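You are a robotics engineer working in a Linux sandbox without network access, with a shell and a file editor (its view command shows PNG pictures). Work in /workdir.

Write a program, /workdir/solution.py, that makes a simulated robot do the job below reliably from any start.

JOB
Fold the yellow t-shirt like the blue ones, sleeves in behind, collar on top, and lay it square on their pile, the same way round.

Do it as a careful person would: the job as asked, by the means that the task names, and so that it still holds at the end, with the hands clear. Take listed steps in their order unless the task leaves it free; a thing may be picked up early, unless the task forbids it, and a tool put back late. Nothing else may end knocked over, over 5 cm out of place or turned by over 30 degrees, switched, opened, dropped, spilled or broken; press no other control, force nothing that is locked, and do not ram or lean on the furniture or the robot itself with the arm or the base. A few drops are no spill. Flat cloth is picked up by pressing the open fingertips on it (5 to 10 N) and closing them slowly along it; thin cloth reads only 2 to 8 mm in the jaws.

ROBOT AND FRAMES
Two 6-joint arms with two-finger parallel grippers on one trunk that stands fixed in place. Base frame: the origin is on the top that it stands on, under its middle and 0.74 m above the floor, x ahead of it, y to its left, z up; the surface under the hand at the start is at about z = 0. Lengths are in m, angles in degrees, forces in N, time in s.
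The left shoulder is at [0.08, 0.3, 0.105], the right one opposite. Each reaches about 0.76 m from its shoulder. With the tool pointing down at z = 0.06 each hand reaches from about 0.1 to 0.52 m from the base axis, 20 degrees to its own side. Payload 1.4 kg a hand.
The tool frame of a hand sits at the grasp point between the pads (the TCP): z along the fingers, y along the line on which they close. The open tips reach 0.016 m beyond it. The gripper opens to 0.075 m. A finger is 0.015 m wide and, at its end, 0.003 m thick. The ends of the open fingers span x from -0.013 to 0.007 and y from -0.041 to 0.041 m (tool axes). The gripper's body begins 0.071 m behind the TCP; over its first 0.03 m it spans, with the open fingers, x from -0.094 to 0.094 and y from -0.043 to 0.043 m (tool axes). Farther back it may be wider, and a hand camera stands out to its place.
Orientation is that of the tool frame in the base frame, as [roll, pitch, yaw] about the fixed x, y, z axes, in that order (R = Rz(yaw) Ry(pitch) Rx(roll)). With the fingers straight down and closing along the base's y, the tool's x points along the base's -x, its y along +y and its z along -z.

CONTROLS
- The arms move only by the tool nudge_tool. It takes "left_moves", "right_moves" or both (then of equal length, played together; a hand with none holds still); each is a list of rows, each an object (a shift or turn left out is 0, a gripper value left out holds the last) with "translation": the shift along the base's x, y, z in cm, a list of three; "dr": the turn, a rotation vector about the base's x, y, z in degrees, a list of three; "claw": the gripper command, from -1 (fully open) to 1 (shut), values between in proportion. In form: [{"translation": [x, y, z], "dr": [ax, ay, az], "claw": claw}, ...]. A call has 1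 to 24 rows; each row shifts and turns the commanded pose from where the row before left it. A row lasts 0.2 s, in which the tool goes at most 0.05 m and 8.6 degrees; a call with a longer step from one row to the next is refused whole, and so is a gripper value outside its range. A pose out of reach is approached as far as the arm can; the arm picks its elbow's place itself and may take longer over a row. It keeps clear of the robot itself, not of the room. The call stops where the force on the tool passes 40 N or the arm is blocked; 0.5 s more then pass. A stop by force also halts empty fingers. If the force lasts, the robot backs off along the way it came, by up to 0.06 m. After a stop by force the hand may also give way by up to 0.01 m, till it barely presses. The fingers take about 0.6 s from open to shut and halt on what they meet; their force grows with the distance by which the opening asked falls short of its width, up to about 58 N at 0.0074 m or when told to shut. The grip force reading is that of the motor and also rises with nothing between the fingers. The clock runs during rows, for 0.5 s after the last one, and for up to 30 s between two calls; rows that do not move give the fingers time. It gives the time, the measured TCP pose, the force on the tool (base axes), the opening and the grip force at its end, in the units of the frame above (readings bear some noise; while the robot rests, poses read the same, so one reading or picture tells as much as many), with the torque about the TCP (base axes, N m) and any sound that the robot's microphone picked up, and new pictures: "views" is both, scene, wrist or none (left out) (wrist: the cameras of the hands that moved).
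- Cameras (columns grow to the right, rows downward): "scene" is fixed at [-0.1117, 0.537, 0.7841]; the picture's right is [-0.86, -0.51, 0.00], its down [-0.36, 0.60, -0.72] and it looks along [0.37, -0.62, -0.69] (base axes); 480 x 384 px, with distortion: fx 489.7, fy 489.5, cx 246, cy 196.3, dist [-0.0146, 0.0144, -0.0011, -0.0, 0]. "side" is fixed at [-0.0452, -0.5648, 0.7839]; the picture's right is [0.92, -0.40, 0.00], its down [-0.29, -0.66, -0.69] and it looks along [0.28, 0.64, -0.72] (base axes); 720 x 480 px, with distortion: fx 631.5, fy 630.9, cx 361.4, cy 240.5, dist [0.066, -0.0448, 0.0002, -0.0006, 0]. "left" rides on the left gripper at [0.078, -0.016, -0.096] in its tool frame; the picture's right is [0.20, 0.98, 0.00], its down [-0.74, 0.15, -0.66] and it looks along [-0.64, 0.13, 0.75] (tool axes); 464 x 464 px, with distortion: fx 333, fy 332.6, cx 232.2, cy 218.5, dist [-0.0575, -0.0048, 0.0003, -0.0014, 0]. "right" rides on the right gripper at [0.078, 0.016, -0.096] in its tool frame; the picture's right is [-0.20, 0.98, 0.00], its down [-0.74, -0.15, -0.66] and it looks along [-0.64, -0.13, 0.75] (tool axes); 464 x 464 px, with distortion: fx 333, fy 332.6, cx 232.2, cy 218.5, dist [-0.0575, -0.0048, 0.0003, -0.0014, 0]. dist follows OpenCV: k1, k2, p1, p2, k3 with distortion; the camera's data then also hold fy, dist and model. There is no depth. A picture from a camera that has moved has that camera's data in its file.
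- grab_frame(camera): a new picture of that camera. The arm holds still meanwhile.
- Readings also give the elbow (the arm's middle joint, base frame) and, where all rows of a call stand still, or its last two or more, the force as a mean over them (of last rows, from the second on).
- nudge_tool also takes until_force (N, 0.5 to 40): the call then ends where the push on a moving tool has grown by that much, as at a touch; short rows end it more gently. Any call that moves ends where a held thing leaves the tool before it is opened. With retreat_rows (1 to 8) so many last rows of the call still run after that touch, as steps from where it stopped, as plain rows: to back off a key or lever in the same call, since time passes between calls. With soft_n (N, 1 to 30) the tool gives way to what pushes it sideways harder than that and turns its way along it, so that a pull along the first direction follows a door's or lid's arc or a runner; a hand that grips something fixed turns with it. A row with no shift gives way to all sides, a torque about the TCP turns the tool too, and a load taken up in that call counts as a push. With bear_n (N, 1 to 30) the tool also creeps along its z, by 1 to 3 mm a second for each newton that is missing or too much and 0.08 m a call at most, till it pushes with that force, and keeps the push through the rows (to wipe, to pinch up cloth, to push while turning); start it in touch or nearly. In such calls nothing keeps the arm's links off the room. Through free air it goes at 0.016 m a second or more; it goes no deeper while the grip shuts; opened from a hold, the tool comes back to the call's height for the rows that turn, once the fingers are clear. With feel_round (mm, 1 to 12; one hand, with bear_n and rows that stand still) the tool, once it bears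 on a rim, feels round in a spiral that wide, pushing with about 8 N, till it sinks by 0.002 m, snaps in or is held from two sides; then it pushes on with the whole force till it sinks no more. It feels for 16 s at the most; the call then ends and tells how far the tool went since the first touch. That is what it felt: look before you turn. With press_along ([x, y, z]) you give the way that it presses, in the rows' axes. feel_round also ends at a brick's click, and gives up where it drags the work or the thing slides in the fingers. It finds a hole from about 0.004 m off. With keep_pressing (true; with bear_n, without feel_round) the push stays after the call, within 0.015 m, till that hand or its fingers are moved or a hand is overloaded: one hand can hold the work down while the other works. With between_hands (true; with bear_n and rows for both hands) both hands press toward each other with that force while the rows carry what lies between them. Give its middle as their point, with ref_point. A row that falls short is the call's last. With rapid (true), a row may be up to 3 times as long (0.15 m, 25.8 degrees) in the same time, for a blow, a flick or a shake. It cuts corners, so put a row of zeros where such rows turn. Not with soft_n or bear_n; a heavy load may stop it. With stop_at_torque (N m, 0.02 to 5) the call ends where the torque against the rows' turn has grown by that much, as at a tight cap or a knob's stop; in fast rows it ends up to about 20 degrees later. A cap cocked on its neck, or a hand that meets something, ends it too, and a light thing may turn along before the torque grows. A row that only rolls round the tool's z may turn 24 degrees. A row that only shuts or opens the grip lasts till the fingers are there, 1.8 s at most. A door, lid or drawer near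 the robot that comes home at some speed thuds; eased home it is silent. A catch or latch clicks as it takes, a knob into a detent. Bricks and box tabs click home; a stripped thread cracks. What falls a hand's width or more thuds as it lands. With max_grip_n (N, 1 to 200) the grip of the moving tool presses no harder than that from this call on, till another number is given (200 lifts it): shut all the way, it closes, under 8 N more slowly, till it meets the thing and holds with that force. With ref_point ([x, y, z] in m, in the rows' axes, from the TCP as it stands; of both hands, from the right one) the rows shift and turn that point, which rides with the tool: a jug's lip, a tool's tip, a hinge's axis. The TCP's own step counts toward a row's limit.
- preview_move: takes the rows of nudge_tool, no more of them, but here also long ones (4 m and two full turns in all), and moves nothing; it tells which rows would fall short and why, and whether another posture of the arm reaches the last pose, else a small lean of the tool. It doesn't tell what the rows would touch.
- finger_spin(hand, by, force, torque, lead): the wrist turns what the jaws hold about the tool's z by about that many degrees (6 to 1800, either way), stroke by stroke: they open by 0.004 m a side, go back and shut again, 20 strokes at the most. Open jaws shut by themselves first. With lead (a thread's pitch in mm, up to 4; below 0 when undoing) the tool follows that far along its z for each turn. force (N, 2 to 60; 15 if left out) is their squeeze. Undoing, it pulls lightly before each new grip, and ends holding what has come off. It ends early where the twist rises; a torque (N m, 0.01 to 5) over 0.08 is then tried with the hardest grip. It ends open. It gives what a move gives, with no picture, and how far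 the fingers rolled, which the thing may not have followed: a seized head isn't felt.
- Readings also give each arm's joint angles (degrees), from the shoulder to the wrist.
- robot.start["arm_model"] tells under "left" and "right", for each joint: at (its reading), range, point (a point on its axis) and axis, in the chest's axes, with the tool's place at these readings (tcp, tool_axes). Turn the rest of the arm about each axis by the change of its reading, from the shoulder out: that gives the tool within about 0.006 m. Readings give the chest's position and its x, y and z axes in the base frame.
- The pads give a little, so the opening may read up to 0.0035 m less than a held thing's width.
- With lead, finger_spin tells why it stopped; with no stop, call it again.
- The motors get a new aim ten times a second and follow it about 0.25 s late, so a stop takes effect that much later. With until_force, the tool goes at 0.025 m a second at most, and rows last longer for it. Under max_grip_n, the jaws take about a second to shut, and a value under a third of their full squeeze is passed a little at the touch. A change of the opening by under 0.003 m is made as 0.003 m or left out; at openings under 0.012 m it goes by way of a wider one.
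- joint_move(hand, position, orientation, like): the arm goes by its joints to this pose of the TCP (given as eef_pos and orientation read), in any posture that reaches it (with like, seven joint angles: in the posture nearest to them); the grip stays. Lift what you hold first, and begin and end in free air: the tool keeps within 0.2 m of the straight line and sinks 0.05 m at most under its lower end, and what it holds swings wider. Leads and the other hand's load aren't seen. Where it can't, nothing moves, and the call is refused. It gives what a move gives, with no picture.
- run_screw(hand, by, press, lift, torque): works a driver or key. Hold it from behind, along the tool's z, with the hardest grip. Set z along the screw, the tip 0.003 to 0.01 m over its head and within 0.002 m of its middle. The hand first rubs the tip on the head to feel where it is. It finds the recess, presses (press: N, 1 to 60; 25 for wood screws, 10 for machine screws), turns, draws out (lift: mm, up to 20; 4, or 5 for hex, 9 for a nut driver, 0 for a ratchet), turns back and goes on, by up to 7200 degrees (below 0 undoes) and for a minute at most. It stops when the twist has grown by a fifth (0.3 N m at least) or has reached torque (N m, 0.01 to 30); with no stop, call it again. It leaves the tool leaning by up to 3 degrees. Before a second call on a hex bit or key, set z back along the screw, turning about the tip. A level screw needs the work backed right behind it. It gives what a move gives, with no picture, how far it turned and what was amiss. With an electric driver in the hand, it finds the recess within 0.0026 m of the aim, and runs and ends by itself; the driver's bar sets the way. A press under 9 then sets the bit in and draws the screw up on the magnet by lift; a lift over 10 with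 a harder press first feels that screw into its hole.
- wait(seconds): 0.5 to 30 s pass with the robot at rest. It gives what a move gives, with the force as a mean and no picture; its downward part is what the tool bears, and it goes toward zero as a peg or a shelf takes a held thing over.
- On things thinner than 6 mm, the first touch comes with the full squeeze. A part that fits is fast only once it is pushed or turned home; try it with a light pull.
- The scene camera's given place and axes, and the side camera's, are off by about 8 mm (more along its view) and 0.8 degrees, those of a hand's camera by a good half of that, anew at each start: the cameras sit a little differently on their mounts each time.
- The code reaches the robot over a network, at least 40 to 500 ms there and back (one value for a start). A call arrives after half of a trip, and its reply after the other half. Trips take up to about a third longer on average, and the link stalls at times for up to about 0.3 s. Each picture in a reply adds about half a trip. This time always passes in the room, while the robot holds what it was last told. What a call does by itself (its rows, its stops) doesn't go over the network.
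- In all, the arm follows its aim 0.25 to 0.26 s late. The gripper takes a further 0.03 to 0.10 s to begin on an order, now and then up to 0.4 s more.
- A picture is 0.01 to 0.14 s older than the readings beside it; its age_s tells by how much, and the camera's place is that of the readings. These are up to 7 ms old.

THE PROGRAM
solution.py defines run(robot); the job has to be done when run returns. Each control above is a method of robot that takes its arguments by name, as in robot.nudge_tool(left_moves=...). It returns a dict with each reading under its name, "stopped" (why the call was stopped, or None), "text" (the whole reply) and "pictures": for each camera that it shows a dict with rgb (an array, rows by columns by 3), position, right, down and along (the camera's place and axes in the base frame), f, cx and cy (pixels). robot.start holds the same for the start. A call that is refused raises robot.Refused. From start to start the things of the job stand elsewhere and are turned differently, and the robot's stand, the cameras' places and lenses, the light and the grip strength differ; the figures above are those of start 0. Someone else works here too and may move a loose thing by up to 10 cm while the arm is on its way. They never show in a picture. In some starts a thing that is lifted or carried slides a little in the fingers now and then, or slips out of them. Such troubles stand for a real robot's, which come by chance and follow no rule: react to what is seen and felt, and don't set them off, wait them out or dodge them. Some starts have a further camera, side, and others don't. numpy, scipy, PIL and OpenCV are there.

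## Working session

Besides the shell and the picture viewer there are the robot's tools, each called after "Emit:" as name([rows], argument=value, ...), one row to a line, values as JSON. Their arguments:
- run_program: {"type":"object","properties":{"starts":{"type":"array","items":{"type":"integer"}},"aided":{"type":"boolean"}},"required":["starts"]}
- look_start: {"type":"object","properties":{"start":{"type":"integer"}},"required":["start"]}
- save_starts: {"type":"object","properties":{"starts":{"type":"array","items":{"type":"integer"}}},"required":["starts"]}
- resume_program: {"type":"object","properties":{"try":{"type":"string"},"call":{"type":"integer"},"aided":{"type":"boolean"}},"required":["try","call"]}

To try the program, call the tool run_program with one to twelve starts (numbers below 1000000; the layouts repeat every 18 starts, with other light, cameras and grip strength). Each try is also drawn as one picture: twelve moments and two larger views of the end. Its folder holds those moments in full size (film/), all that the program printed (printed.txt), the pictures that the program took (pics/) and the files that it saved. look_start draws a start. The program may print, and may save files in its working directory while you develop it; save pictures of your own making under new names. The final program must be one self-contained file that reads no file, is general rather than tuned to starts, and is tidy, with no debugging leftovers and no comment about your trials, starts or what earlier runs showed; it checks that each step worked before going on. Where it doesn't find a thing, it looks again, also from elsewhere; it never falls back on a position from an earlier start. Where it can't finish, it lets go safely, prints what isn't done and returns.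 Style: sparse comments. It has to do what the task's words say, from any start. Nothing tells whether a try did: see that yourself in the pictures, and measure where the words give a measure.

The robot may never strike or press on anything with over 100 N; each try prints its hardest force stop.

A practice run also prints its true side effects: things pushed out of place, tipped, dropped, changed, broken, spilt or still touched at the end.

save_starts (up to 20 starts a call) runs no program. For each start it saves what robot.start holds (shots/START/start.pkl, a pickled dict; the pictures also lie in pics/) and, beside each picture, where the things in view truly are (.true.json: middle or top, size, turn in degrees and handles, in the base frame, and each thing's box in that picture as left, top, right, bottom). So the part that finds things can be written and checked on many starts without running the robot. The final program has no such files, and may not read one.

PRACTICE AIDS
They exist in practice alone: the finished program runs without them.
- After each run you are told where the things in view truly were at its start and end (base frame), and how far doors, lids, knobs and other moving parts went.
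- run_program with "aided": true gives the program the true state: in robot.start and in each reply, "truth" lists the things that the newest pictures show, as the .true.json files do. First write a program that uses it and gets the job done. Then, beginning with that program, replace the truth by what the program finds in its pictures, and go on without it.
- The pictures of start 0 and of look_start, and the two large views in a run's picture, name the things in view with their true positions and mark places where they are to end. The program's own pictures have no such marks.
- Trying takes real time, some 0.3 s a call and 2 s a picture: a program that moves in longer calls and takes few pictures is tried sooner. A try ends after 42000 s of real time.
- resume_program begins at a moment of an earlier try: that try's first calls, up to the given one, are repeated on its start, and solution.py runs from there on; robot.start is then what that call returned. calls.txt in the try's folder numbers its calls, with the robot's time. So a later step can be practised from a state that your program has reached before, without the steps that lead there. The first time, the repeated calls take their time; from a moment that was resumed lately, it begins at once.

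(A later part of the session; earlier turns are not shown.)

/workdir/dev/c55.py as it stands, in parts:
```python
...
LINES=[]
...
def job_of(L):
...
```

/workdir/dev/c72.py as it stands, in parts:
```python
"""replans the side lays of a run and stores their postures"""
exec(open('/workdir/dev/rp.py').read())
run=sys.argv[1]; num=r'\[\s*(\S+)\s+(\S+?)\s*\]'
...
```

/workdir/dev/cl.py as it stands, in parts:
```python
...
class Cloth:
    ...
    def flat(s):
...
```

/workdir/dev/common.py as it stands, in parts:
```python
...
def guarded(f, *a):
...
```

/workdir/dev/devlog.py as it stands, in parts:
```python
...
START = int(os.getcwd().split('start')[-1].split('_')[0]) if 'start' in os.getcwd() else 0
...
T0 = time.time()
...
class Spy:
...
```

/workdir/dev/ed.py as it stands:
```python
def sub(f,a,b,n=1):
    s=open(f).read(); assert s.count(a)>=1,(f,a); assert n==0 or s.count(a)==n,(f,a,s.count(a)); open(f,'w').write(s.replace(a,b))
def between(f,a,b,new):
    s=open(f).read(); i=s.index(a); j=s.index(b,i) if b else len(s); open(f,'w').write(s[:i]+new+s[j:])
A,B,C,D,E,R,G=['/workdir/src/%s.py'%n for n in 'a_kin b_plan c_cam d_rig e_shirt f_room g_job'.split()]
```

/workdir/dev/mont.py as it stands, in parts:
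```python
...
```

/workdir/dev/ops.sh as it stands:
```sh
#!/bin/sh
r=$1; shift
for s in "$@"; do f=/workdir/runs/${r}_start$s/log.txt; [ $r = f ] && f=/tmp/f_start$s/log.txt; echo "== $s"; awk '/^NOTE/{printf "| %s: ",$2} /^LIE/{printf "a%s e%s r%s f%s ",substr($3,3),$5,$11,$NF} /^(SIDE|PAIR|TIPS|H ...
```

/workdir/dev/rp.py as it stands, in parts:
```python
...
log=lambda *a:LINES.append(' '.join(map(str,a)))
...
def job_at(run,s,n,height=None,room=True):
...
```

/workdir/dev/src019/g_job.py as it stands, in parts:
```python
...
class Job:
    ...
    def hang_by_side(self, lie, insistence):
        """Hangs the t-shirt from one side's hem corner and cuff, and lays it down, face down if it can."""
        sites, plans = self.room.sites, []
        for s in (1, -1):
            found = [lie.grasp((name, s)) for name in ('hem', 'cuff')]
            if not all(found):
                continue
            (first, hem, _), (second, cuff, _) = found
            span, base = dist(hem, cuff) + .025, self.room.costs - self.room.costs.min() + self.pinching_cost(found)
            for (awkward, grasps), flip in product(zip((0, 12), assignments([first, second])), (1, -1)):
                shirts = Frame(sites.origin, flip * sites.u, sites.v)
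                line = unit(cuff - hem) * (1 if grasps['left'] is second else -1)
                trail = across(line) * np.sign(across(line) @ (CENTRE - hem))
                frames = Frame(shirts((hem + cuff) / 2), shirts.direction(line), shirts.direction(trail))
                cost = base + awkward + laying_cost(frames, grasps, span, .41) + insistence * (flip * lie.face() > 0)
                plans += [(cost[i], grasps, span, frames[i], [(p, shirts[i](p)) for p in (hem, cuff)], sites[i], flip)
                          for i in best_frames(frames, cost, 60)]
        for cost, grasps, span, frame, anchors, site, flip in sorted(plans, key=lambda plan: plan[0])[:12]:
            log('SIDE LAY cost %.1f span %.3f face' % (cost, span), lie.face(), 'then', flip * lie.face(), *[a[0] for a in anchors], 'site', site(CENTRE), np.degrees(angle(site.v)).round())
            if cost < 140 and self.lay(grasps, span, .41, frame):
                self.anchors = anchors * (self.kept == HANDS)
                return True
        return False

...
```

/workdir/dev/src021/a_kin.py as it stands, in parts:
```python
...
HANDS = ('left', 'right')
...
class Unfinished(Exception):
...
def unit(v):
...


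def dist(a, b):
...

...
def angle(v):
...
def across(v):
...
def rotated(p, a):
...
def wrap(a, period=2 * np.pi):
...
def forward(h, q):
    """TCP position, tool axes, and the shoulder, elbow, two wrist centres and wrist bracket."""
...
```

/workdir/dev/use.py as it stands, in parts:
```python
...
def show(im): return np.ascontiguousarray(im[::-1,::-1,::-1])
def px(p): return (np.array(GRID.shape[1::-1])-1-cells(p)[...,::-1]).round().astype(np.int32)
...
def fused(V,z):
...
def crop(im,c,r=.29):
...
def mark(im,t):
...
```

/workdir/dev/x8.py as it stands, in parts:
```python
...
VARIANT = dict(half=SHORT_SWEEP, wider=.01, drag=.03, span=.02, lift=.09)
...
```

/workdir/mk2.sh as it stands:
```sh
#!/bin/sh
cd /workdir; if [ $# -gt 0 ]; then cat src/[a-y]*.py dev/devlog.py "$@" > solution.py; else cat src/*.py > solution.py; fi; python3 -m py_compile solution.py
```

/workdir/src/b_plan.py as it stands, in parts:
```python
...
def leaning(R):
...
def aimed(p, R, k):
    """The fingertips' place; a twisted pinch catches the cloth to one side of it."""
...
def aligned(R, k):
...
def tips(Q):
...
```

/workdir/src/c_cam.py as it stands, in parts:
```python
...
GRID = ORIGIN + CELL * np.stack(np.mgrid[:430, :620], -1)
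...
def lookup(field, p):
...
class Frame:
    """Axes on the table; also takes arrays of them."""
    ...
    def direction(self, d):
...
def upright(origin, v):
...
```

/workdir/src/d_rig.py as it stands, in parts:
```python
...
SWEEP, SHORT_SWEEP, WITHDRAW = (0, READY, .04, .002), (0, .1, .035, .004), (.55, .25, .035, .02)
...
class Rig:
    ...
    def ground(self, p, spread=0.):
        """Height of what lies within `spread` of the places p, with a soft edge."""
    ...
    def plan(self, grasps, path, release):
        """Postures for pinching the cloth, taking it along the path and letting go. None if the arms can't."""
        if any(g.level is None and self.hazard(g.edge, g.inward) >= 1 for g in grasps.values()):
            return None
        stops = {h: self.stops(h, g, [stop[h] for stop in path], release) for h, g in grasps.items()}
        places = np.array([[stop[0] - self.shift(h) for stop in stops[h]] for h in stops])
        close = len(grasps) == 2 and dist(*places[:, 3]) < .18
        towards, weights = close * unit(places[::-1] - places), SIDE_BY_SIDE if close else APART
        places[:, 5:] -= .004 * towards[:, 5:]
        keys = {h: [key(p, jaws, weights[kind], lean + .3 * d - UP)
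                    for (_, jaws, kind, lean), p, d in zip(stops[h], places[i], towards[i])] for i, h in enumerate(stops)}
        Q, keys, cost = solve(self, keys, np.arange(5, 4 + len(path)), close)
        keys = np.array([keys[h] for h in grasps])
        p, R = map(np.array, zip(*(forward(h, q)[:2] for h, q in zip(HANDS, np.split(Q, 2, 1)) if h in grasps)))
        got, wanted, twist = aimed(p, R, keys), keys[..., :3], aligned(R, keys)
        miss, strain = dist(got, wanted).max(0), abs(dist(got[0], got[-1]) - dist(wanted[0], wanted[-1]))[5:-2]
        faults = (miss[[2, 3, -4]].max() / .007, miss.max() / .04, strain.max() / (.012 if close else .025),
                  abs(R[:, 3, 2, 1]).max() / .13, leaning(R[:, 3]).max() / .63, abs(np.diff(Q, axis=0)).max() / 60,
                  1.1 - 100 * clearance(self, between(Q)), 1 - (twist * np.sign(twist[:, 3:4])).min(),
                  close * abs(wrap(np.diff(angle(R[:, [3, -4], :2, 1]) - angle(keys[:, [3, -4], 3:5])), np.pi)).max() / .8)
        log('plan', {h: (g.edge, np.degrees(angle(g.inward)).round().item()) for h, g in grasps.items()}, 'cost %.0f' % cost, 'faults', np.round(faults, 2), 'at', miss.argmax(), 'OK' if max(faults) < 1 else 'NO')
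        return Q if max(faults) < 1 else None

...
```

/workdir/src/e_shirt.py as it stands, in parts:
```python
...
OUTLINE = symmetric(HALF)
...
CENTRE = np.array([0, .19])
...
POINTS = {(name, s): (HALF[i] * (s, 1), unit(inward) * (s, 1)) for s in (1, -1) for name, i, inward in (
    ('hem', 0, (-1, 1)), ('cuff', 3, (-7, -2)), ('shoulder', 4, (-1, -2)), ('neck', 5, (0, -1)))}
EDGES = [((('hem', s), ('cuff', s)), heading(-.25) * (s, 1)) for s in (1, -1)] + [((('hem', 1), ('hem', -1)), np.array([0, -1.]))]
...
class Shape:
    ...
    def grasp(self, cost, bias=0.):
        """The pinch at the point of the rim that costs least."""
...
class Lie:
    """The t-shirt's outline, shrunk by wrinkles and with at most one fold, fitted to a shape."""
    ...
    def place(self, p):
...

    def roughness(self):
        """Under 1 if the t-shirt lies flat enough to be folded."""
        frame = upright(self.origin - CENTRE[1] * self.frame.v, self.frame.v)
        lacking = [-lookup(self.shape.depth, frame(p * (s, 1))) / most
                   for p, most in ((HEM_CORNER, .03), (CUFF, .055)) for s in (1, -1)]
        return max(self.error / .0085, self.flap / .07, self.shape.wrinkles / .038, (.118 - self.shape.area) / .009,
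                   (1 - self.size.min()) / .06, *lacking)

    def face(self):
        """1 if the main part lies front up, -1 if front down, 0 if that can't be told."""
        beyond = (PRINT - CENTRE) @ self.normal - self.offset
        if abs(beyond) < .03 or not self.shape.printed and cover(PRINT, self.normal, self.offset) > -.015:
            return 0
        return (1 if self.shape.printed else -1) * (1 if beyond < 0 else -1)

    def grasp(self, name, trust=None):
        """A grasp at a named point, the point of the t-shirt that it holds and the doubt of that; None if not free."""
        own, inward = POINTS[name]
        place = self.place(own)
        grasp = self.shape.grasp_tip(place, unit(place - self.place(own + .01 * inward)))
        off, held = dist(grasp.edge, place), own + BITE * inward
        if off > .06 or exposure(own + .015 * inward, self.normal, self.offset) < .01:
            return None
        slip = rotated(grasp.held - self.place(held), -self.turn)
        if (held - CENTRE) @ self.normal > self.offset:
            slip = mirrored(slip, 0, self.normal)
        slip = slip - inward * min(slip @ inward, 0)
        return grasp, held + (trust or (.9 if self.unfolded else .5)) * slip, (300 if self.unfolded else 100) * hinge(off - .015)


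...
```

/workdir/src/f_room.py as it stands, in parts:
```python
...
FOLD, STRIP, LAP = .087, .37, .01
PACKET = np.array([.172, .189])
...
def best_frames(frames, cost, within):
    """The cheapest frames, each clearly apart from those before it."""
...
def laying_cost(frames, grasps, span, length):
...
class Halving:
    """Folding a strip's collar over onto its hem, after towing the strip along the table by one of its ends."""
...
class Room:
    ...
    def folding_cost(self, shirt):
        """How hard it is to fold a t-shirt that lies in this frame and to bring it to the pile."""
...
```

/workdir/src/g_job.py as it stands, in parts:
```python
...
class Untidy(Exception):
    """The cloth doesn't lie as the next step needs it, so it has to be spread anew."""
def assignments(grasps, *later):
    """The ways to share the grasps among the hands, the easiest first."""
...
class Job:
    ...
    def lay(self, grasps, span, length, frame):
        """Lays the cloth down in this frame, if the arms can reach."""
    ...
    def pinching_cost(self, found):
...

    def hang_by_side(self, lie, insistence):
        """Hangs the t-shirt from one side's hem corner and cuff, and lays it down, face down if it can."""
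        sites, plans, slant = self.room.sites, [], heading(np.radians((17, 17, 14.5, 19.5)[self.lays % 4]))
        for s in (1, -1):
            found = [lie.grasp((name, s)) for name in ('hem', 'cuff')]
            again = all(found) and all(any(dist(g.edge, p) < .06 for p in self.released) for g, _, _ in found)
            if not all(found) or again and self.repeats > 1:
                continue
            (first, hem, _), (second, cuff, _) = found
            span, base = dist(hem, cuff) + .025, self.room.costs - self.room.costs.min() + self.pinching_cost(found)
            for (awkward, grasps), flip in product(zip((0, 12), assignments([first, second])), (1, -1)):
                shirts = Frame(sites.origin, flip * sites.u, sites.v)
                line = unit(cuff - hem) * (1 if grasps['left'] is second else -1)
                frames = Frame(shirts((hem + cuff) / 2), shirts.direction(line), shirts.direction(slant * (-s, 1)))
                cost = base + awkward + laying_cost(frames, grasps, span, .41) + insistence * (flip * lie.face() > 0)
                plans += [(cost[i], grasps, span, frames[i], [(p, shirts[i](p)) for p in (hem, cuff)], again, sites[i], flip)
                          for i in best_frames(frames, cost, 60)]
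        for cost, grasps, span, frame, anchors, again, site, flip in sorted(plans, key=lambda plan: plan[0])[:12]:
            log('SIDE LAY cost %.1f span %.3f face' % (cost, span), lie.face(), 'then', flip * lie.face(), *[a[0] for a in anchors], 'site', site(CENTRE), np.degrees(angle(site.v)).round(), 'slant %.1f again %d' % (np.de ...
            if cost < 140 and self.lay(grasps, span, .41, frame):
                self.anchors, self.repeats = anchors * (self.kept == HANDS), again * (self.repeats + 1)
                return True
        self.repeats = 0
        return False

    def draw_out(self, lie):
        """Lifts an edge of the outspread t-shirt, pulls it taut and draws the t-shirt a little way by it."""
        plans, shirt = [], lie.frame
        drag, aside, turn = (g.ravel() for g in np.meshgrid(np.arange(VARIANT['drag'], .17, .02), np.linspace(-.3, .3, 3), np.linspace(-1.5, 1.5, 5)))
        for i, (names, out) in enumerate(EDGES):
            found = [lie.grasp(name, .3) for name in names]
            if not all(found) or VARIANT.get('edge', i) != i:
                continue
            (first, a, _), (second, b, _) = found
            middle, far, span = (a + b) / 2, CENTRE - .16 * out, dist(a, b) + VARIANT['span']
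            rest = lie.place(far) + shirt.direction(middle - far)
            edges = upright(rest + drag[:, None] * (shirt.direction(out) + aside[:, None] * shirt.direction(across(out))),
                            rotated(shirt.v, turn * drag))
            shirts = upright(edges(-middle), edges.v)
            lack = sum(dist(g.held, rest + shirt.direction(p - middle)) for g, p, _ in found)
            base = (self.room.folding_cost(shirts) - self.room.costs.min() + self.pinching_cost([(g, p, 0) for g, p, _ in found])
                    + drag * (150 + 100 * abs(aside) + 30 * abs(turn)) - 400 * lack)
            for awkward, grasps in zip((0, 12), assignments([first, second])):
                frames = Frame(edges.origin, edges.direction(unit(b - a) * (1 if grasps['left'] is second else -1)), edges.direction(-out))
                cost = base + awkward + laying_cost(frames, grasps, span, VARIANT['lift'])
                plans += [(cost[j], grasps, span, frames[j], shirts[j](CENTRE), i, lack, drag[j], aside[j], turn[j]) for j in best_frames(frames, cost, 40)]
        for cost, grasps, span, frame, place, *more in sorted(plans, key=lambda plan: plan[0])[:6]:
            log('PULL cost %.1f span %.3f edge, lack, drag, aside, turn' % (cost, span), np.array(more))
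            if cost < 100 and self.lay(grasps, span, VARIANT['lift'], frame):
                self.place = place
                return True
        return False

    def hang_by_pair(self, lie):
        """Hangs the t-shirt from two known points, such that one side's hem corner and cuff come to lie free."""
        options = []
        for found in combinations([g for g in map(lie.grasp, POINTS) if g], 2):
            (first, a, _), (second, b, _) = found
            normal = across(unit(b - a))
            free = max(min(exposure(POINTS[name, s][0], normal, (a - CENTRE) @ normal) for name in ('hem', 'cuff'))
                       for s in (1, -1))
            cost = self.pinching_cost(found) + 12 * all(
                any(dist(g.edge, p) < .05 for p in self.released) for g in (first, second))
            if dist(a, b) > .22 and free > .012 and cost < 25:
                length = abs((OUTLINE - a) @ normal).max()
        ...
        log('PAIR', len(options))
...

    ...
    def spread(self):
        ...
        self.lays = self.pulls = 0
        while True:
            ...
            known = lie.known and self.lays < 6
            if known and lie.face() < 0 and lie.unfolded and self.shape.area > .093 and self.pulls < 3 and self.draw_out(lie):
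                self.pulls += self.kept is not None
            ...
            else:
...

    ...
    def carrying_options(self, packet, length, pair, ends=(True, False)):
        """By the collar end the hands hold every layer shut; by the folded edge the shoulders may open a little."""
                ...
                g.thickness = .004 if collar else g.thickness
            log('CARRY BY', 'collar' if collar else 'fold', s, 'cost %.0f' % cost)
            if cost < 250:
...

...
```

```bash
cd /workdir; export OMP_NUM_THREADS=1 OPENBLAS_NUM_THREADS=1; cat > /tmp/t1.py <<'EOF'
__name__='x'
exec(open('/workdir/dev/c55.py').read())
for L in map(int,sys.argv[1:]):
    job=job_of(L); room=job.room; F=room.sites[room.costs.argmin()]; LINES.clear()
    how=min((Halving(F,STRIP,s) for s in Halving.SHIFTS),key=room.halving_cost); print(L,how.packet.origin,np.degrees(angle(how.packet.v)))
    keep=[]; s0=solve
    def solve(*a,**k):
        r=s0(*a,**k); keep.append(r[0]); return r
    g,path=next(job.carrying_options(how.packet,PACKET[1],expected_pair)); job.rig.plan(g,path,WITHDRAW); solve=s0; Q=keep[-1]; T=tips(Q); print(LINES[0],LINES[1].split('cost')[1])
    for k in [3,*range(9,len(Q)-4,5),len(Q)-4]:
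        R=[forward(h,Q[k,6*i:6*i+6])[1] for i,h in enumerate(HANDS)]; line=T[k,0,:2]-T[k,1,:2]
        print(k,T[k].mean(0),'%4.0f'%np.degrees(angle(line)),Q[k].round().astype(int),*['tw %3.0f yz %.1f ln %2.0f'%(np.degrees(wrap(angle(r[:2,1])-angle(line)-np.pi/2,np.pi)),r[2,1],np.degrees(leaning(r))) for r in R])
EOF
(python3 /tmp/t1.py 3 10 > /tmp/a.txt &); python3 /tmp/t1.py 12 14; sleep 8; cat /tmp/a.txt
```

```text
12 [ 0.204 -0.008] -60.00000000000001
CARRY BY collar -1 cost 10  339 faults [0.06 0.07 0.42 0.16 0.52 0.35 0.46 0.6  1.  ] at 21 NO
3 [ 0.291 -0.151 -0.012]   32 [ 47  60  47  74  77  92  34 -17 146  32  92   5] tw  14 yz 0.0 ln 13 tw  -3 yz -0.0 ln 19
9 [ 0.255 -0.092  0.155]   32 [ 42  31  61  80  69  74  60 -26 116  66 106  25] tw   1 yz -0.2 ln 23 tw  -2 yz -0.1 ln 29
14 [0.275 0.009 0.235]   22 [ 30  14  66  80  68  51  69 -10  91  65 112  42] tw  -3 yz -0.5 ln 29 tw   1 yz 0.1 ln 40
19 [0.396 0.138 0.235]   -4 [ 13  19  60  70  71  20  67  17  75  38 125  54] tw  -1 yz -0.4 ln 36 tw  12 yz 0.4 ln 59
24 [0.469 0.216 0.235]  -19 [  5  13  76  43  75  20  64  32  71   7 128  71] tw  16 yz -0.4 ln 50 tw  20 yz 0.8 ln 74
29 [0.446 0.144 0.154]  -19 [ 20  13  90  34  89  14  72  39  75  23 168  98] tw   9 yz -0.2 ln 43 tw  -1 yz 0.8 ln 81
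33 [0.41  0.034 0.061]  -19 [ 37  31  79  40 100  18  68  26  97  38 148  84] tw   2 yz -0.0 ln 31 tw   0 yz 0.2 ln 60
14 [0.265 0.02 ] 44.999999999999964
CARRY BY collar -1 cost 12  531 faults [0.04 0.48 0.5  0.22 0.7  0.31 0.64 0.65 1.  ] at 18 NO
3 [ 0.385  0.137 -0.012]  134 [  3   5 137  31  68 110  43  64  35  72  66 -73] tw -28 yz 0.0 ln 23 tw -17 yz -0.0 ln 25
9 [0.333 0.092 0.158]  134 [  7 -23 126  60  57 110  46  32  53  79  74 -85] tw -34 yz -0.1 ln 36 tw  -3 yz -0.3 ln 22
14 [0.258 0.119 0.237]  127 [  4 -44 116  78  64  97  54  20  54  78  72 -68] tw -34 yz -0.4 ln 38 tw  -5 yz -0.3 ln 32
19 [0.178 0.291 0.234]  103 [-34 -52 108  84  91  14  71  30  49  55  69 -33] tw -58 yz -0.1 ln 40 tw   4 yz -0.2 ln 49
24 [0.119 0.387 0.237]  100 [-67 -42 106  80 101  28  77  39  47  32  66  -2] tw  -3 yz -0.1 ln 38 tw  -1 yz 0.2 ln 64
29 [0.193 0.401 0.156]  100 [-62 -14 106  80  89  37  72  46  49  28  68 -14] tw  -1 yz -0.1 ln  8 tw  -2 yz -0.0 ln 60
33 [0.307 0.421 0.063]  100 [-47  22  91  77  87  53  63  62  46  11  61 -26] tw  -0 yz 0.1 ln 10 tw  -0 yz -0.2 ln 65
```

```bash
cd /workdir; export OMP_NUM_THREADS=1 OPENBLAS_NUM_THREADS=1; cat > /tmp/e1.py <<'EOF'
exec(open('/workdir/dev/ed.py').read())
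sub(D,"got, wanted, twist = aimed(p, R, keys), keys[..., :3], aligned(R, keys)\n","got, wanted, twist = aimed(p, R, keys), keys[..., :3], angle(R[..., 1]) - angle(keys[..., 3:5])\n        twist = abs(wrap(twist - twist[:, 3:4]))\n")
between(D,"1 - (twist * np.sign(twist[:, 3:4])).min(),","        log('plan'","twist.max() / 2, close * twist[:, -4].max() / .8)\n")
EOF
python3 /tmp/e1.py; sed -n '/    def plan/,/return Q if/p' src/d_rig.py | tail -9 | cut -c1-170;  (W=c timeout 560 python3 dev/c75.py 3 10 > /tmp/a.txt 2>&1 &) ; W=c timeout 560 python3 dev/c75.py 12 14 > /tmp/b.txt 2>&1; while pgrep -f c75.py >/dev/null; do sleep 3; done; cat /tmp/a.txt /tmp/b.txt | sed 's/  */ /g' | paste - -
cat > dev/c76.py <<'EOF'
"""plan pulls on dumped lies and draw them"""
exec(open('/workdir/dev/rp.py').read())
run=sys.argv[1]; H=int(sys.argv[2]); ims=[]
for a in sys.argv[3:]:
  s,ns=a.split(':')
  for n in map(int,ns.split(',')):
    job=job_at(run,s,n); lie=Lie(job.shape,job.anchors); LINES.clear(); t=time.time(); got={}
    def perform(plan,*a,**k):
        got['plan']=plan; job.kept=HANDS; return plan is not None
    job.perform=perform
    ok=job.draw_out(lie)
    print(s,n,'a%.3f e%.1f flap %.2f'%(job.shape.area,1000*lie.error,lie.flap),lie.size.round(2),'f',lie.face(),ok,*[l[10:].replace('edge, lack, drag, aside, turn','') if 'PULL' in l else l.split('cost')[1].split()[0]+l[-3:] for l in LINES],'%.0fs'%(time.time()-t))
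    im=show(fused(job.V,job.rig.ground(GRID)+.005))
    cv2.polylines(im,[px(np.array([lie.place(p) for p in OUTLINE]))],True,(255,255,255),1)
    if ok:
        g,path,Q=got['plan']; T=tips(Q)
        for i,c in enumerate([(0,0,255),(255,0,0)]): cv2.polylines(im,[px(T[3:-3,i,:2])],False,c,2); cv2.circle(im,tuple(px(T[-4,i,:2]).tolist()),4,c,-1)
    mark(im,job.d['truth']); im=crop(im,job.shape.middle,.32); cv2.putText(im,'%s.%d'%(s,n),(3,14),0,.5,(255,255,255),1); cv2.imwrite('/tmp/pull_%s_%02d.png'%(s,n),im)
EOF
rm -f /tmp/pull_*; (python3 dev/c76.py 021 300 262:3,4,5,14,17 282:3,4,12 > /tmp/a.txt 2>&1 &); python3 dev/c76.py 021 300 260:5,7,8 253:5,6 274:7,8,12; while pgrep -f c76.py >/dev/null; do sleep 3; done; cat /tmp/a.txt; python3 dev/mont.py v/a.png 6 300 /tmp/pull_*.png
```

```text
        p, R = map(np.array, zip(*(forward(h, q)[:2] for h, q in zip(HANDS, np.split(Q, 2, 1)) if h in grasps)))
        got, wanted, twist = aimed(p, R, keys), keys[..., :3], angle(R[..., 1]) - angle(keys[..., 3:5])
        twist = abs(wrap(twist - twist[:, 3:4]))
        miss, strain = dist(got, wanted).max(0), abs(dist(got[0], got[-1]) - dist(wanted[0], wanted[-1]))[5:-2]
        faults = (miss[[2, 3, -4]].max() / .007, miss.max() / .04, strain.max() / (.012 if close else .025),
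                  abs(R[:, 3, 2, 1]).max() / .13, leaning(R[:, 3]).max() / .63, abs(np.diff(Q, axis=0)).max() / 60,
                  1.1 - 100 * clearance(self, between(Q)), twist.max() / 2, close * twist[:, -4].max() / .8)
        log('plan', {h: (g.edge, np.degrees(angle(g.inward)).round().item()) for h, g in grasps.items()}, 'cost %.0f' % cost, 'faults', np.round(faults, 2), 'at', miss.ar
        return Q if max(faults) < 1 else None
L 3 [ 0.305 -0.195] -60.0 82 shift -0.21 LANDING [10. 45. 60. 43.] 33s	 car tw 3 1 -0 ln 22 22 | tw -0 2 -1 ln 26 26 243 collar 1 cost 10 15s
L 10 [ 0.335 -0.195] -60.0 56 shift -0.21 LANDING [22. 37. 52. 51.] 10s	 car tw 10 2 -2 ln 23 27 | tw -1 14 -4 ln 26 33 300 collar 1 cost 18 5s
L 12 [ 0.26 -0.105] 120.0 93 shift 0.14 LANDING [11. 15. 48. 45.] 33s	 car tw 15 7 1 ln 13 31 | tw -1 -2 -1 ln 19 60 339 collar -1 cost 10 7s
L 14 [0.245 0. ] -135.0 69 shift 0.00 LANDING [ 714. 16. 52. 1342.] 8s	 car tw -29 -1 -1 ln 23 10 | tw -18 -2 -1 ln 25 65 531 collar -1 cost 12 4s
260 5 a0.112 e6.7 flap 0.04 [0.98 0.99] f -1 True 9.0 span 0.290  [1.    0.051 0.03  0.    0.   ] 37 OK 4s
260 7 a0.108 e8.9 flap 0.05 [0.99 0.98] f -1 True -19.4 span 0.283  [ 1.     0.057  0.03  -0.3    0.   ] 14 OK 6s
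260 8 a0.109 e7.5 flap 0.04 [0.96 0.97] f -1 True 17.9 span 0.262  [ 2.     0.046  0.03  -0.3   -1.5  ] 9 OK 4s
253 5 a0.102 e8.0 flap 0.06 [0.98 0.95] f -1 True 6.2 span 0.267  [ 2.     0.046  0.05   0.3   -1.5  ] 8 OK 4s
253 6 a0.107 e9.0 flap 0.03 [0.97 0.98] f -1 True 10.0 span 0.259  [2.    0.042 0.05  0.3   1.5  ] 6 OK 5s
274 7 a0.097 e9.6 flap 0.10 [0.98 0.93] f -1 True 56.2 span 0.292  [ 0.     0.041  0.03   0.    -0.75 ] 52 OK 12s
274 8 a0.107 e7.4 flap 0.05 [0.98 0.97] f -1 True 4.8 span 0.283  [ 1.     0.058  0.03   0.    -1.5  ] 4 OK 4s
274 12 a0.099 e9.3 flap 0.06 [0.99 0.92] f -1 True 60.9 span 0.297  [0.    0.022 0.03  0.3   1.5  ] 57 OK 5s
262 3 a0.097 e11.9 flap 0.12 [0.98 0.91] f -1 True -33.6 span 0.285  [ 1.     0.058  0.03  -0.3    0.75 ] 10 OK 5s
262 4 a0.103 e8.8 flap 0.10 [0.95 1.  ] f -1 True -20.5 span 0.293  [0.    0.071 0.03  0.3   0.   ] 7 OK 7s
262 5 a0.104 e7.7 flap 0.03 [0.97 0.97] f -1 True -32.7 span 0.287  [1.   0.08 0.03 0.3  1.5 ] 10 OK 4s
262 14 a0.105 e8.2 flap 0.00 [0.95 0.95] f -1 True -14.0 span 0.292  [0.    0.045 0.03  0.3   1.5  ] 7 OK 7s
262 17 a0.099 e10.2 flap 0.09 [0.99 0.96] f -1 True 17.3 span 0.295  [0.   0.03 0.03 0.3  0.75] 13 OK 7s
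282 3 a0.103 e7.0 flap 0.12 [0.98 0.96] f -1 True -13.8 span 0.289  [ 1.    0.03  0.05 -0.3   0.75] 27 OK 4s
282 4 a0.104 e9.0 flap 0.09 [0.96 1.  ] f -1 True -19.4 span 0.295  [ 0.    0.06  0.03  0.   -0.75] 8 OK 4s
282 12 a0.102 e9.6 flap 0.03 [0.96 0.97] f -1 True 71.5 span 0.293  [ 1.     0.072  0.03  -0.3   -0.75 ] 102 OK 8s
```

View /workdir/v/a.png

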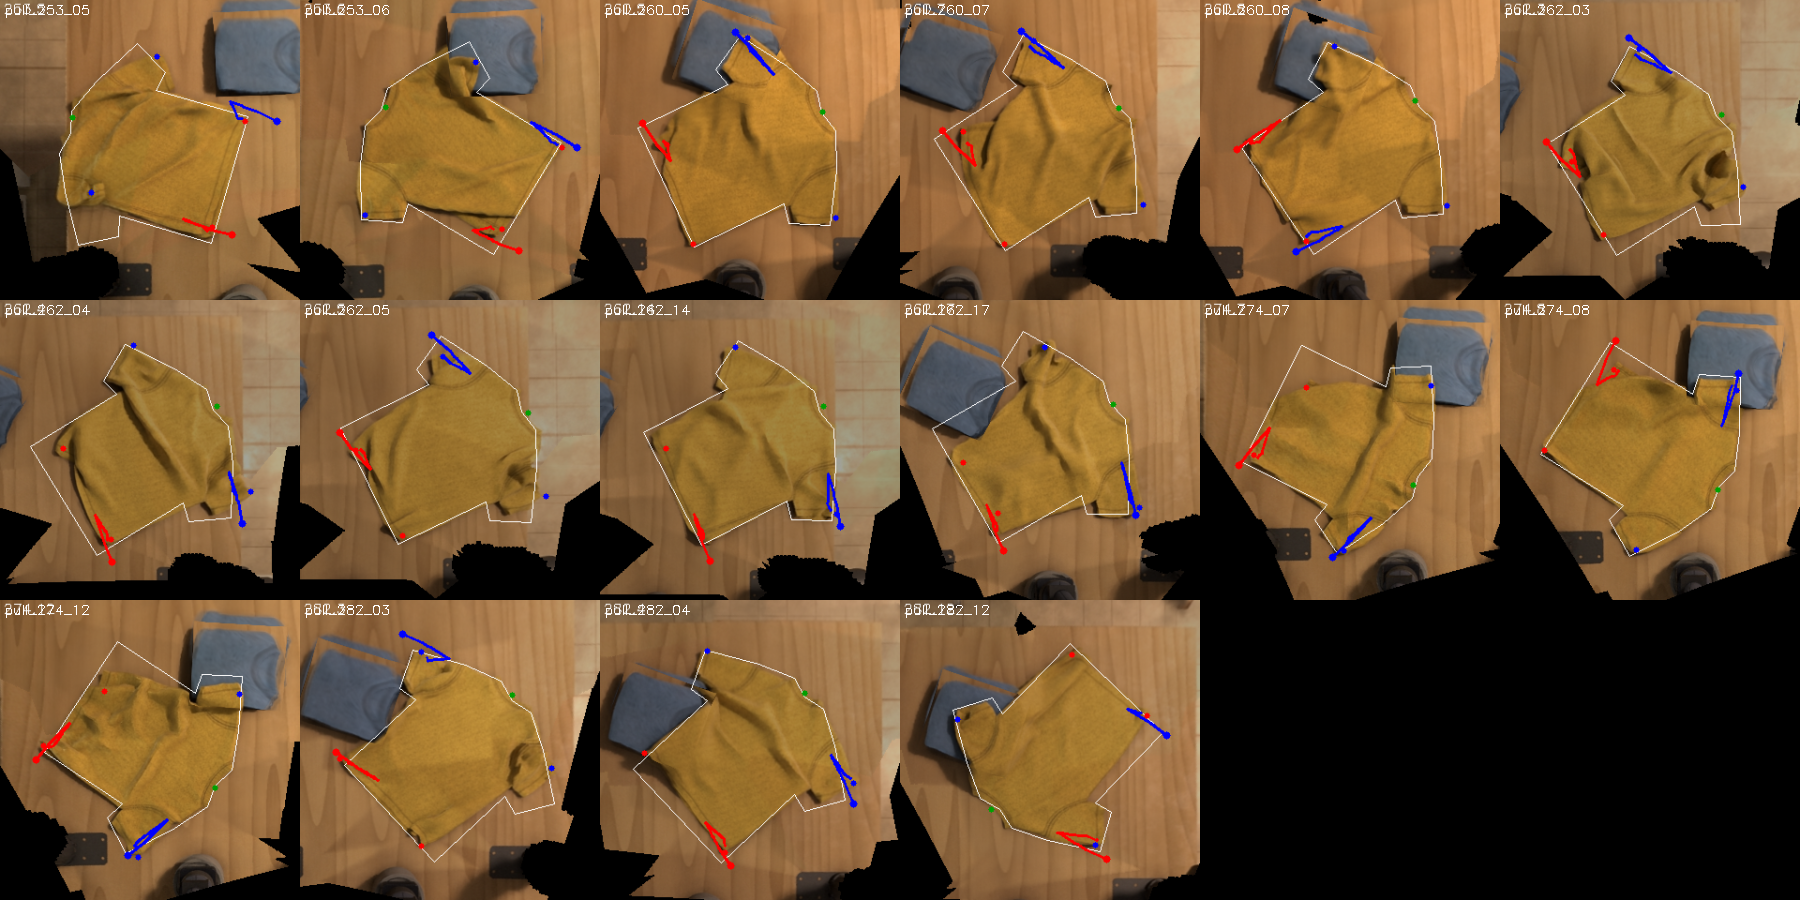

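```bash
cd /workdir; export OMP_NUM_THREADS=1 OPENBLAS_NUM_THREADS=1; cat > /tmp/e1.py <<'EOF'
exec(open('/workdir/dev/ed.py').read())
between(E,"    def roughness(self):\n        \"\"\"Under 1 if the t-shirt lies flat","    def face",'''    def lack(self, name):
        """Under 1 if the cloth reaches nearly as far out at a hem corner or cuff as it would lying flat."""
        place = self.origin + self.frame.direction(POINTS[name][0] - CENTRE)
        return -lookup(self.shape.depth, place) / {'hem': .03, 'cuff': .055}[name[0]]

    def roughness(self):
        """Under 1 if the t-shirt lies flat enough to be folded."""
        return max(self.error / .0085, self.flap / .07, self.shape.wrinkles / .038, (.118 - self.shape.area) / .009,
                   (1 - self.size.min()) / .06, *map(self.lack, product(('hem', 'cuff'), (1, -1))))

''')
sub(E,"if off > .06 or exposure","if off > (.095 if trust else .06) or exposure")
between(G,"    def draw_out","    def hang_by_pair",'''    def draw_out(self, lie, flat):
        """Lifts an edge of the outspread t-shirt, pulls it taut and draws the t-shirt a little way by it."""
        plans, shirt = [], lie.frame
        drag, aside, turn = (g.ravel() for g in np.meshgrid(np.arange(VARIANT['drag'], .17, .02), (-.3, 0, .3), np.linspace(-1.5, 1.5, 5)))
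        for names, out in EDGES:
            found = [lie.grasp(name, .45) for name in names]
            if not all(found) or self.just_held(found) and not flat:
                continue
            (first, a, _), (second, b, _) = found
            middle, far, span = (a + b) / 2, CENTRE - .12 * out, dist(a, b) + VARIANT['span']
            pulls = drag[:, None] * (shirt.direction(out) + aside[:, None] * shirt.direction(across(out)))
            edges = upright(lie.place(far) + shirt.direction(middle - far) + pulls, rotated(shirt.v, turn * drag))
            shirts = upright(edges(-middle), edges.v)
            gain = sum(np.clip(lie.lack(name), 0, 1.6) ** 2 for name in names) + (1 - lie.size) @ abs(out) / .06
            base = (self.room.folding_cost(shirts) - self.room.costs.min()) / (1 if flat else 2) - 25 * gain * (not flat)
            base += self.pinching_cost([(g, p, 0) for g, p, _ in found]) + drag * (150 + 200 * abs(aside) + 50 * abs(turn))
            for awkward, grasps in zip((0, 12), assignments([first, second])):
                line = unit(b - a) * (1 if grasps['left'] is second else -1)
                frames = Frame(edges.origin, edges.direction(line), edges.direction(-out))
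                cost = base + awkward + laying_cost(frames, grasps, span, VARIANT['lift'])
                plans += [(cost[i], grasps, span, frames[i], shirts[i](CENTRE), names, gain, drag[i], aside[i], turn[i]) for i in best_frames(frames, cost, 40)]
        for cost, grasps, span, frame, place, names, *more in sorted(plans, key=lambda plan: plan[0])[:5]:
            log('PULL cost %.1f span %.3f' % (cost, span), names[1], 'gain, drag, aside, turn', np.array(more))
            if cost < (90 if flat else 40) and self.lay(grasps, span, VARIANT['lift'], frame):
                self.place = place
                return True
        return False

''')
sub(G,"""            again = all(found) and all(any(dist(g.edge, p) < .06 for p in self.released) for g, _, _ in found)
""","""            again = all(found) and self.just_held(found)
""")
sub(G,"""            cost = self.pinching_cost(found) + 12 * all(
                any(dist(g.edge, p) < .05 for p in self.released) for g in (first, second))
""","""            cost = self.pinching_cost(found) + 12 * self.just_held(found)
""")
sub(G,"    def hang_by_side(self","""    def just_held(self, found):
        return all(any(dist(g.edge, p) < .06 for p in self.released) for g, _, _ in found)

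    def hang_by_side(self""")
sub(G,"self.pulls < 3 and self.draw_out(lie):","self.pulls < 3 and self.draw_out(lie, flat):")
sub('/workdir/dev/c76.py',"job.draw_out(lie)","job.draw_out(lie,lie.roughness()<1)")
sub('/workdir/dev/c76.py',"'edge, lack, drag, aside, turn'","'gain, drag, aside, turn'")
sub('/workdir/dev/c76.py',"lie.size.round(2),","lie.size.round(2),np.round([lie.lack(n) for n in product(('hem','cuff'),(1,-1))],1),")
sub('/workdir/dev/c76.py',"; cv2.putText(im,'%s.%d'%(s,n),(3,14),0,.5,(255,255,255),1)","")
EOF
python3 /tmp/e1.py; rm -f /tmp/pull_*; (python3 dev/c76.py 021 300 262:3,4,5,14,17,18 282:3,4,5 > /tmp/a.txt 2>&1 &); python3 dev/c76.py 021 300 260:5,7,9 253:5,6 274:7,12 265:10 287:5; while pgrep -f c76.py >/dev/null; do sleep 3; done; cat /tmp/a.txt; python3 dev/mont.py v/a.png 6 280 /tmp/pull_*.png
```

```text
260 5 a0.112 e6.7 flap 0.04 [0.98 0.99] [0.2 1.7 0.2 0.2] f -1 True -55.5 span 0.289 ('cuff', -1)  [2.906 0.03  0.    0.   ] 37 OK 3s
260 7 a0.108 e8.9 flap 0.05 [0.99 0.98] [0.4 2.  0.1 0.3] f -1 True -65.7 span 0.278 ('cuff', -1)  [ 2.867  0.03  -0.3    0.   ] 13 OK 7s
260 9 a0.115 e6.2 flap 0.01 [0.98 0.99] [0.2 0.8 0.3 0.1] f -1 True 27.4 span 0.297 ('cuff', 1)  [0.528 0.03  0.3   1.5  ] 10 OK 6s
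253 5 a0.102 e8.0 flap 0.06 [0.98 0.95] [0.5 0.7 0.7 1.6] f -1 True -15.4 span 0.265 ('hem', -1)  [ 1.565  0.05   0.3   -1.5  ] 8 OK 4s
253 6 a0.107 e9.0 flap 0.03 [0.97 0.98] [0.1 1.5 0.8 0.2] f -1 True -44.8 span 0.254 ('hem', -1)  [2.684 0.03  0.    0.75 ] 5 OK 4s
274 7 a0.097 e9.6 flap 0.10 [0.98 0.93] [1.1 3.  0.2 0.5] f -1 True -59.2 span 0.281 ('cuff', -1)  [ 3.313  0.03  -0.3   -1.5  ] 4 OK 5s
274 12 a0.099 e9.3 flap 0.06 [0.99 0.92] [0.4 2.5 0.2 0.4] f -1 True -61.7 span 0.292 ('cuff', -1)  [3.182 0.03  0.    0.   ] 4 OK 4s
265 10 a0.114 e4.3 flap 0.03 [0.99 0.99] [ 0.1  0.4 -0.   0.6] f -1 True 11.4 span 0.293 ('cuff', 1)  [0.208 0.03  0.3   0.   ] 64 OK 5s
287 5 a0.113 e7.2 flap 0.01 [0.99 0.97] [0.5 0.3 0.2 0.2] f -1 True 41.3 span 0.294 ('cuff', -1)  [0.487 0.09  0.    0.   ] 40 OK 4s
262 3 a0.097 e11.9 flap 0.12 [0.98 0.91] [1.6 1.7 1.  0.3] f -1 True -136.0 span 0.242 ('hem', -1)  [ 6.638  0.03  -0.3    1.5  ] 16 OK 6s
262 4 a0.103 e8.8 flap 0.10 [0.95 1.  ] [1.1 1.9 0.6 0.3] f -1 True -70.3 span 0.255 ('hem', -1)  [3.695 0.03  0.    1.5  ] 7 OK 5s
262 5 a0.104 e7.7 flap 0.03 [0.97 0.97] [0.6 1.6 0.7 0.8] f -1 True -92.7 span 0.285 ('cuff', -1)  [3.902 0.03  0.3   1.5  ] 9 OK 4s
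262 14 a0.105 e8.2 flap 0.00 [0.95 0.95] [0.6 1.1 0.3 0.6] f -1 True -41.9 span 0.260 ('hem', -1)  [2.291 0.03  0.    1.5  ] 7 OK 4s
262 17 a0.099 e10.2 flap 0.09 [0.99 0.96] [ 0.8  2.3 -0.1  0.8] f -1 True -39.8 span 0.232 ('hem', -1)  [3.9  0.03 0.3  0.  ] 42 OK 3s
262 18 a0.102 e10.2 flap 0.06 [0.95 0.97] [1.1 3.  0.2 0.4] f -1 True -98.0 span 0.251 ('hem', -1)  [4.233 0.03  0.    0.75 ] 8 OK 8s
282 3 a0.103 e7.0 flap 0.12 [0.98 0.96] [1.6 0.2 1.  0.2] f -1 True -9.9 span 0.288 ('cuff', -1)  [ 0.54  0.03 -0.3  -0.75] 20 OK 5s
282 4 a0.104 e9.0 flap 0.09 [0.96 1.  ] [1.  1.4 0.5 0.1] f -1 False -25.6 span 0.266 ('hem', -1)  [2.981 0.03  0.    0.   ] 19.5 span 0.271 ('cuff', -1)  [ 2.635  0.03   0.3   -0.75 ] 0s
282 5 a0.110 e6.8 flap 0.04 [0.98 0.97] [0.9 0.5 0.5 0.4] f -1 True 32.3 span 0.299 ('cuff', 1)  [ 1.541  0.03  -0.3   -1.5  ] 6 OK 5s
```

View /workdir/v/a.png

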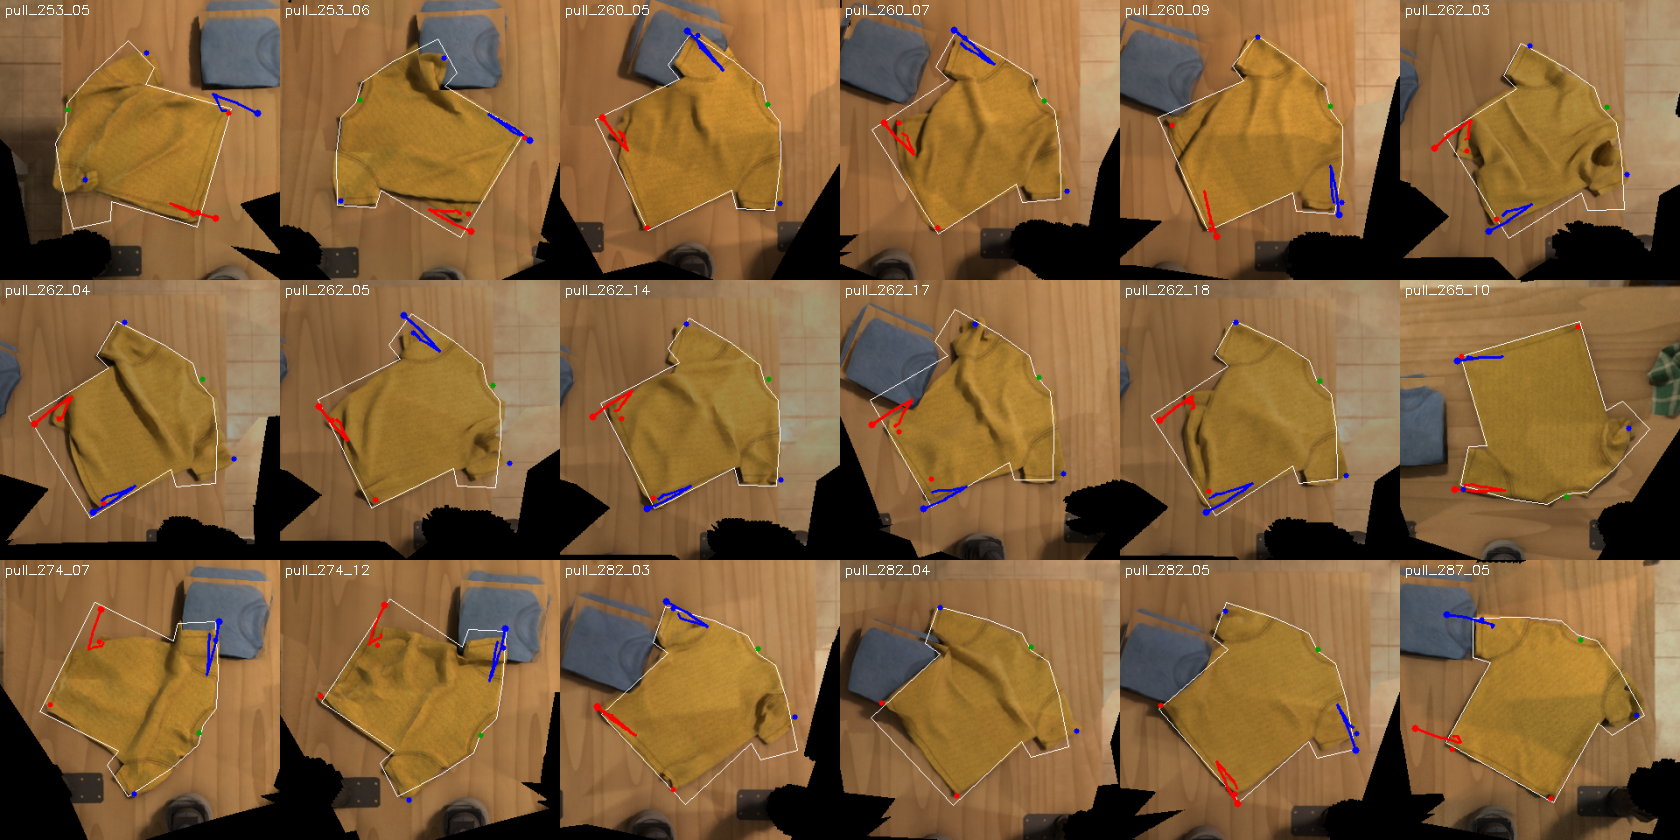

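```bash
cd /workdir; export OMP_NUM_THREADS=1 OPENBLAS_NUM_THREADS=1; cat > /tmp/e1.py <<'EOF'
exec(open('/workdir/dev/ed.py').read())
sub(G,"lie.grasp(name, .45)","lie.grasp(name, .3)")
sub(G,"            if not all(found) or self.just_held(found) and not flat:\n","            if not all(found):\n")
sub(G,"/ (1 if flat else 2) - 25 * gain * (not flat)","/ (1 if flat else 2)\n            base += (30 * self.just_held(found) - 25 * gain) * (not flat)")
sub(G,"'gain, drag, aside, turn', np.array(more))","'gain, drag, aside, turn', np.array(more), 'lift', VARIANT['lift'])")
EOF
python3 /tmp/e1.py; cat > dev/x7.py <<'EOF'


CAP = 130 * 60
STRICT = 1.25
VARIANT = dict(half=(WITHDRAW, SHORT_SWEEP)[START // 18 % 2], span=.022, drag=.03, lift=.09)


def timed(perform):
    def call(job, *a, **kw):
        if time.time() - T0 > CAP + 1800 * getattr(job, 'folding', 0):
            raise Unfinished('time')
        return perform(job, *a, **kw)
    return call


def marked(f, value):
    def call(job, *a):
        job.folding = value
        return f(job, *a)
    return call


def alternating(f):
    def call(job, *a):
        job.sides = getattr(job, 'sides', START) + 1
        VARIANT.update(lift=(.07, .14)[job.sides % 2])
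        return f(job, *a)
    return call


def again(f):
    def call(job):
        f(job)
        log('ON PILE OK')
        print('neat at', job.moves)
        if time.time() - T0 < CAP - 3000 and 'f_start' not in os.getcwd():
            raise Untidy('practice')
    return call


Job.perform, Job.fold_in_half, Job.spread = timed(Job.perform), marked(Job.fold_in_half, 1), marked(Job.spread, 0)
Job.draw_out, Job.inspect = alternating(Job.draw_out), again(Job.inspect)


def run(robot):
    guarded(Job(Spy(robot)).work)
EOF
./mk2.sh dev/common.py dev/x7.py; sed -i 's/(SIDE|PAIR|/(SIDE|PULL|PAIR|/' dev/ops.sh; cat dev/fk.sh; ls dev/fake*; grep -n "fold\|carry\|packet" dev/fake4.py dev/fake3.py 2>/dev/null | head -30
```

```text
#!/bin/sh
cd /workdir; echo "$@" | tr ' ' '\n' | OMP_NUM_THREADS=1 OPENBLAS_NUM_THREADS=1 xargs -P2 -I{} sh -c 'python3 dev/fake3.py {} $MISS 2>&1 | tail -6 | tr "\n" " "; echo "ops $(grep -c ^NOTE /tmp/f_start{}/log.txt)"'
dev/fake.py
dev/fake2.py
dev/fake3.py
```

```bash
cd /workdir; timeout 560 dev/fk.sh 10 5; dev/ops.sh f 10 5 | cut -c1-1200
```

```text
FAKE span 0.23 0.3 neat at 10 done START 5 clock 349 cpu 171 u [-0.087  0.103] v [-0.095  0.117] collar [0.004 0.079] up 1.0 top True ops 11
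neat at 9 done START 10 clock 288 cpu 189 u [-0.087  0.105] v [-0.092  0.116] collar [0.004 0.078] up 1.0 top True ops 10
== 10
| 0: a030 e23.3 r9.72 f0 | 1: a034 e18.9 r9.28 f0 TIPS span0.423 | 2: a089 e1.6 r5.55 f0 SIDE | 3: a118 e1.9 r0.44 f-1 CARRY FOLD | 4: (plans 6) FOLD | 5: BOX 0.177 0.37  filled 1.00 jut 0.007 crooked 0.007 wrinkles 0 rough 0.95 CARRY TOW | 6: (plans 3) BOX 0.173 0.368 filled 1.00 jut 0.007 crooked 0.006 wrinkles 0 rough 0.72 CARRY HALF | 7: (plans 2) PACKET 0.035 0.251 0.176 0.188 turn 73 filled 1.00 jut 0.007 crooked 0.004 wrinkles 2 rough 0.45 print -0.     0.044 CARRY CARRY MISSED | 8: PACKET 0.035 0.25  0.178 0.189 turn 72 filled 1.00 jut 0.007 crooked 0.003 wrinkles 2 rough 0.48 print 0.    0.044 CARRY CARRY | 9: PACKET -0.001  0.014 0.172 0.189 turn 0 filled 1.00 jut 0.006 crooked 0.005 wrinkles 2 rough 0.40 mis 0.67 print -0.001  0.042 ON PILE OK 
== 5
| 0: a031 e22.6 r9.67 f0 | 1: a035 e18.3 r9.18 f0 TIPS span0.430 | 2: a086 e6.1 r5.67 f0 SIDE | 3: a116 e2.8 r1.29 f-1 PULL | 4: a088 e16.3 r3.32 f-1 SIDE | 5: a119 e2.5 r0.48 f-1 CARRY FOLD | 6: (plans 5) FOLD | 7: BOX 0.173 0.375 filled 1.00 jut 0.006 crooked 0.008 wrinkles 0 rough 0.75 CARRY HALF | 8: (plans 2) PACKET  0.283 -0.012 0.173 0.192 turn -48 filled 1.00 jut 0.006 crooked 0.002 wrinkles 2 rough 0.41 print 0.    0.048 CARRY CARRY MISSED | 9: PACKET  0.284 -0.014 0.171 0.194 turn -48 filled 1.00 jut 0.006 crooked 0.004 wrinkles 2 rough 0.43 print 0.001 0.049 CARRY CARRY | 10: PACKET 0.011 0.001 0.179 0.189 turn -4 filled 0.97 jut 0.010 crooked 0.021 wrinkles 2 rough 0.65 mis 0.82 print -0.002  0.046 ON PILE OK 
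```

```bash
cd /workdir; rm -rf dev/src023; cp -r src dev/src023; sed -i "s/log('CARRY BY'/log('BY'/" src/g_job.py; ./mk2.sh dev/common.py dev/x7.py; ls runs | tail -2
```

```text
021_start287
022_start277
```

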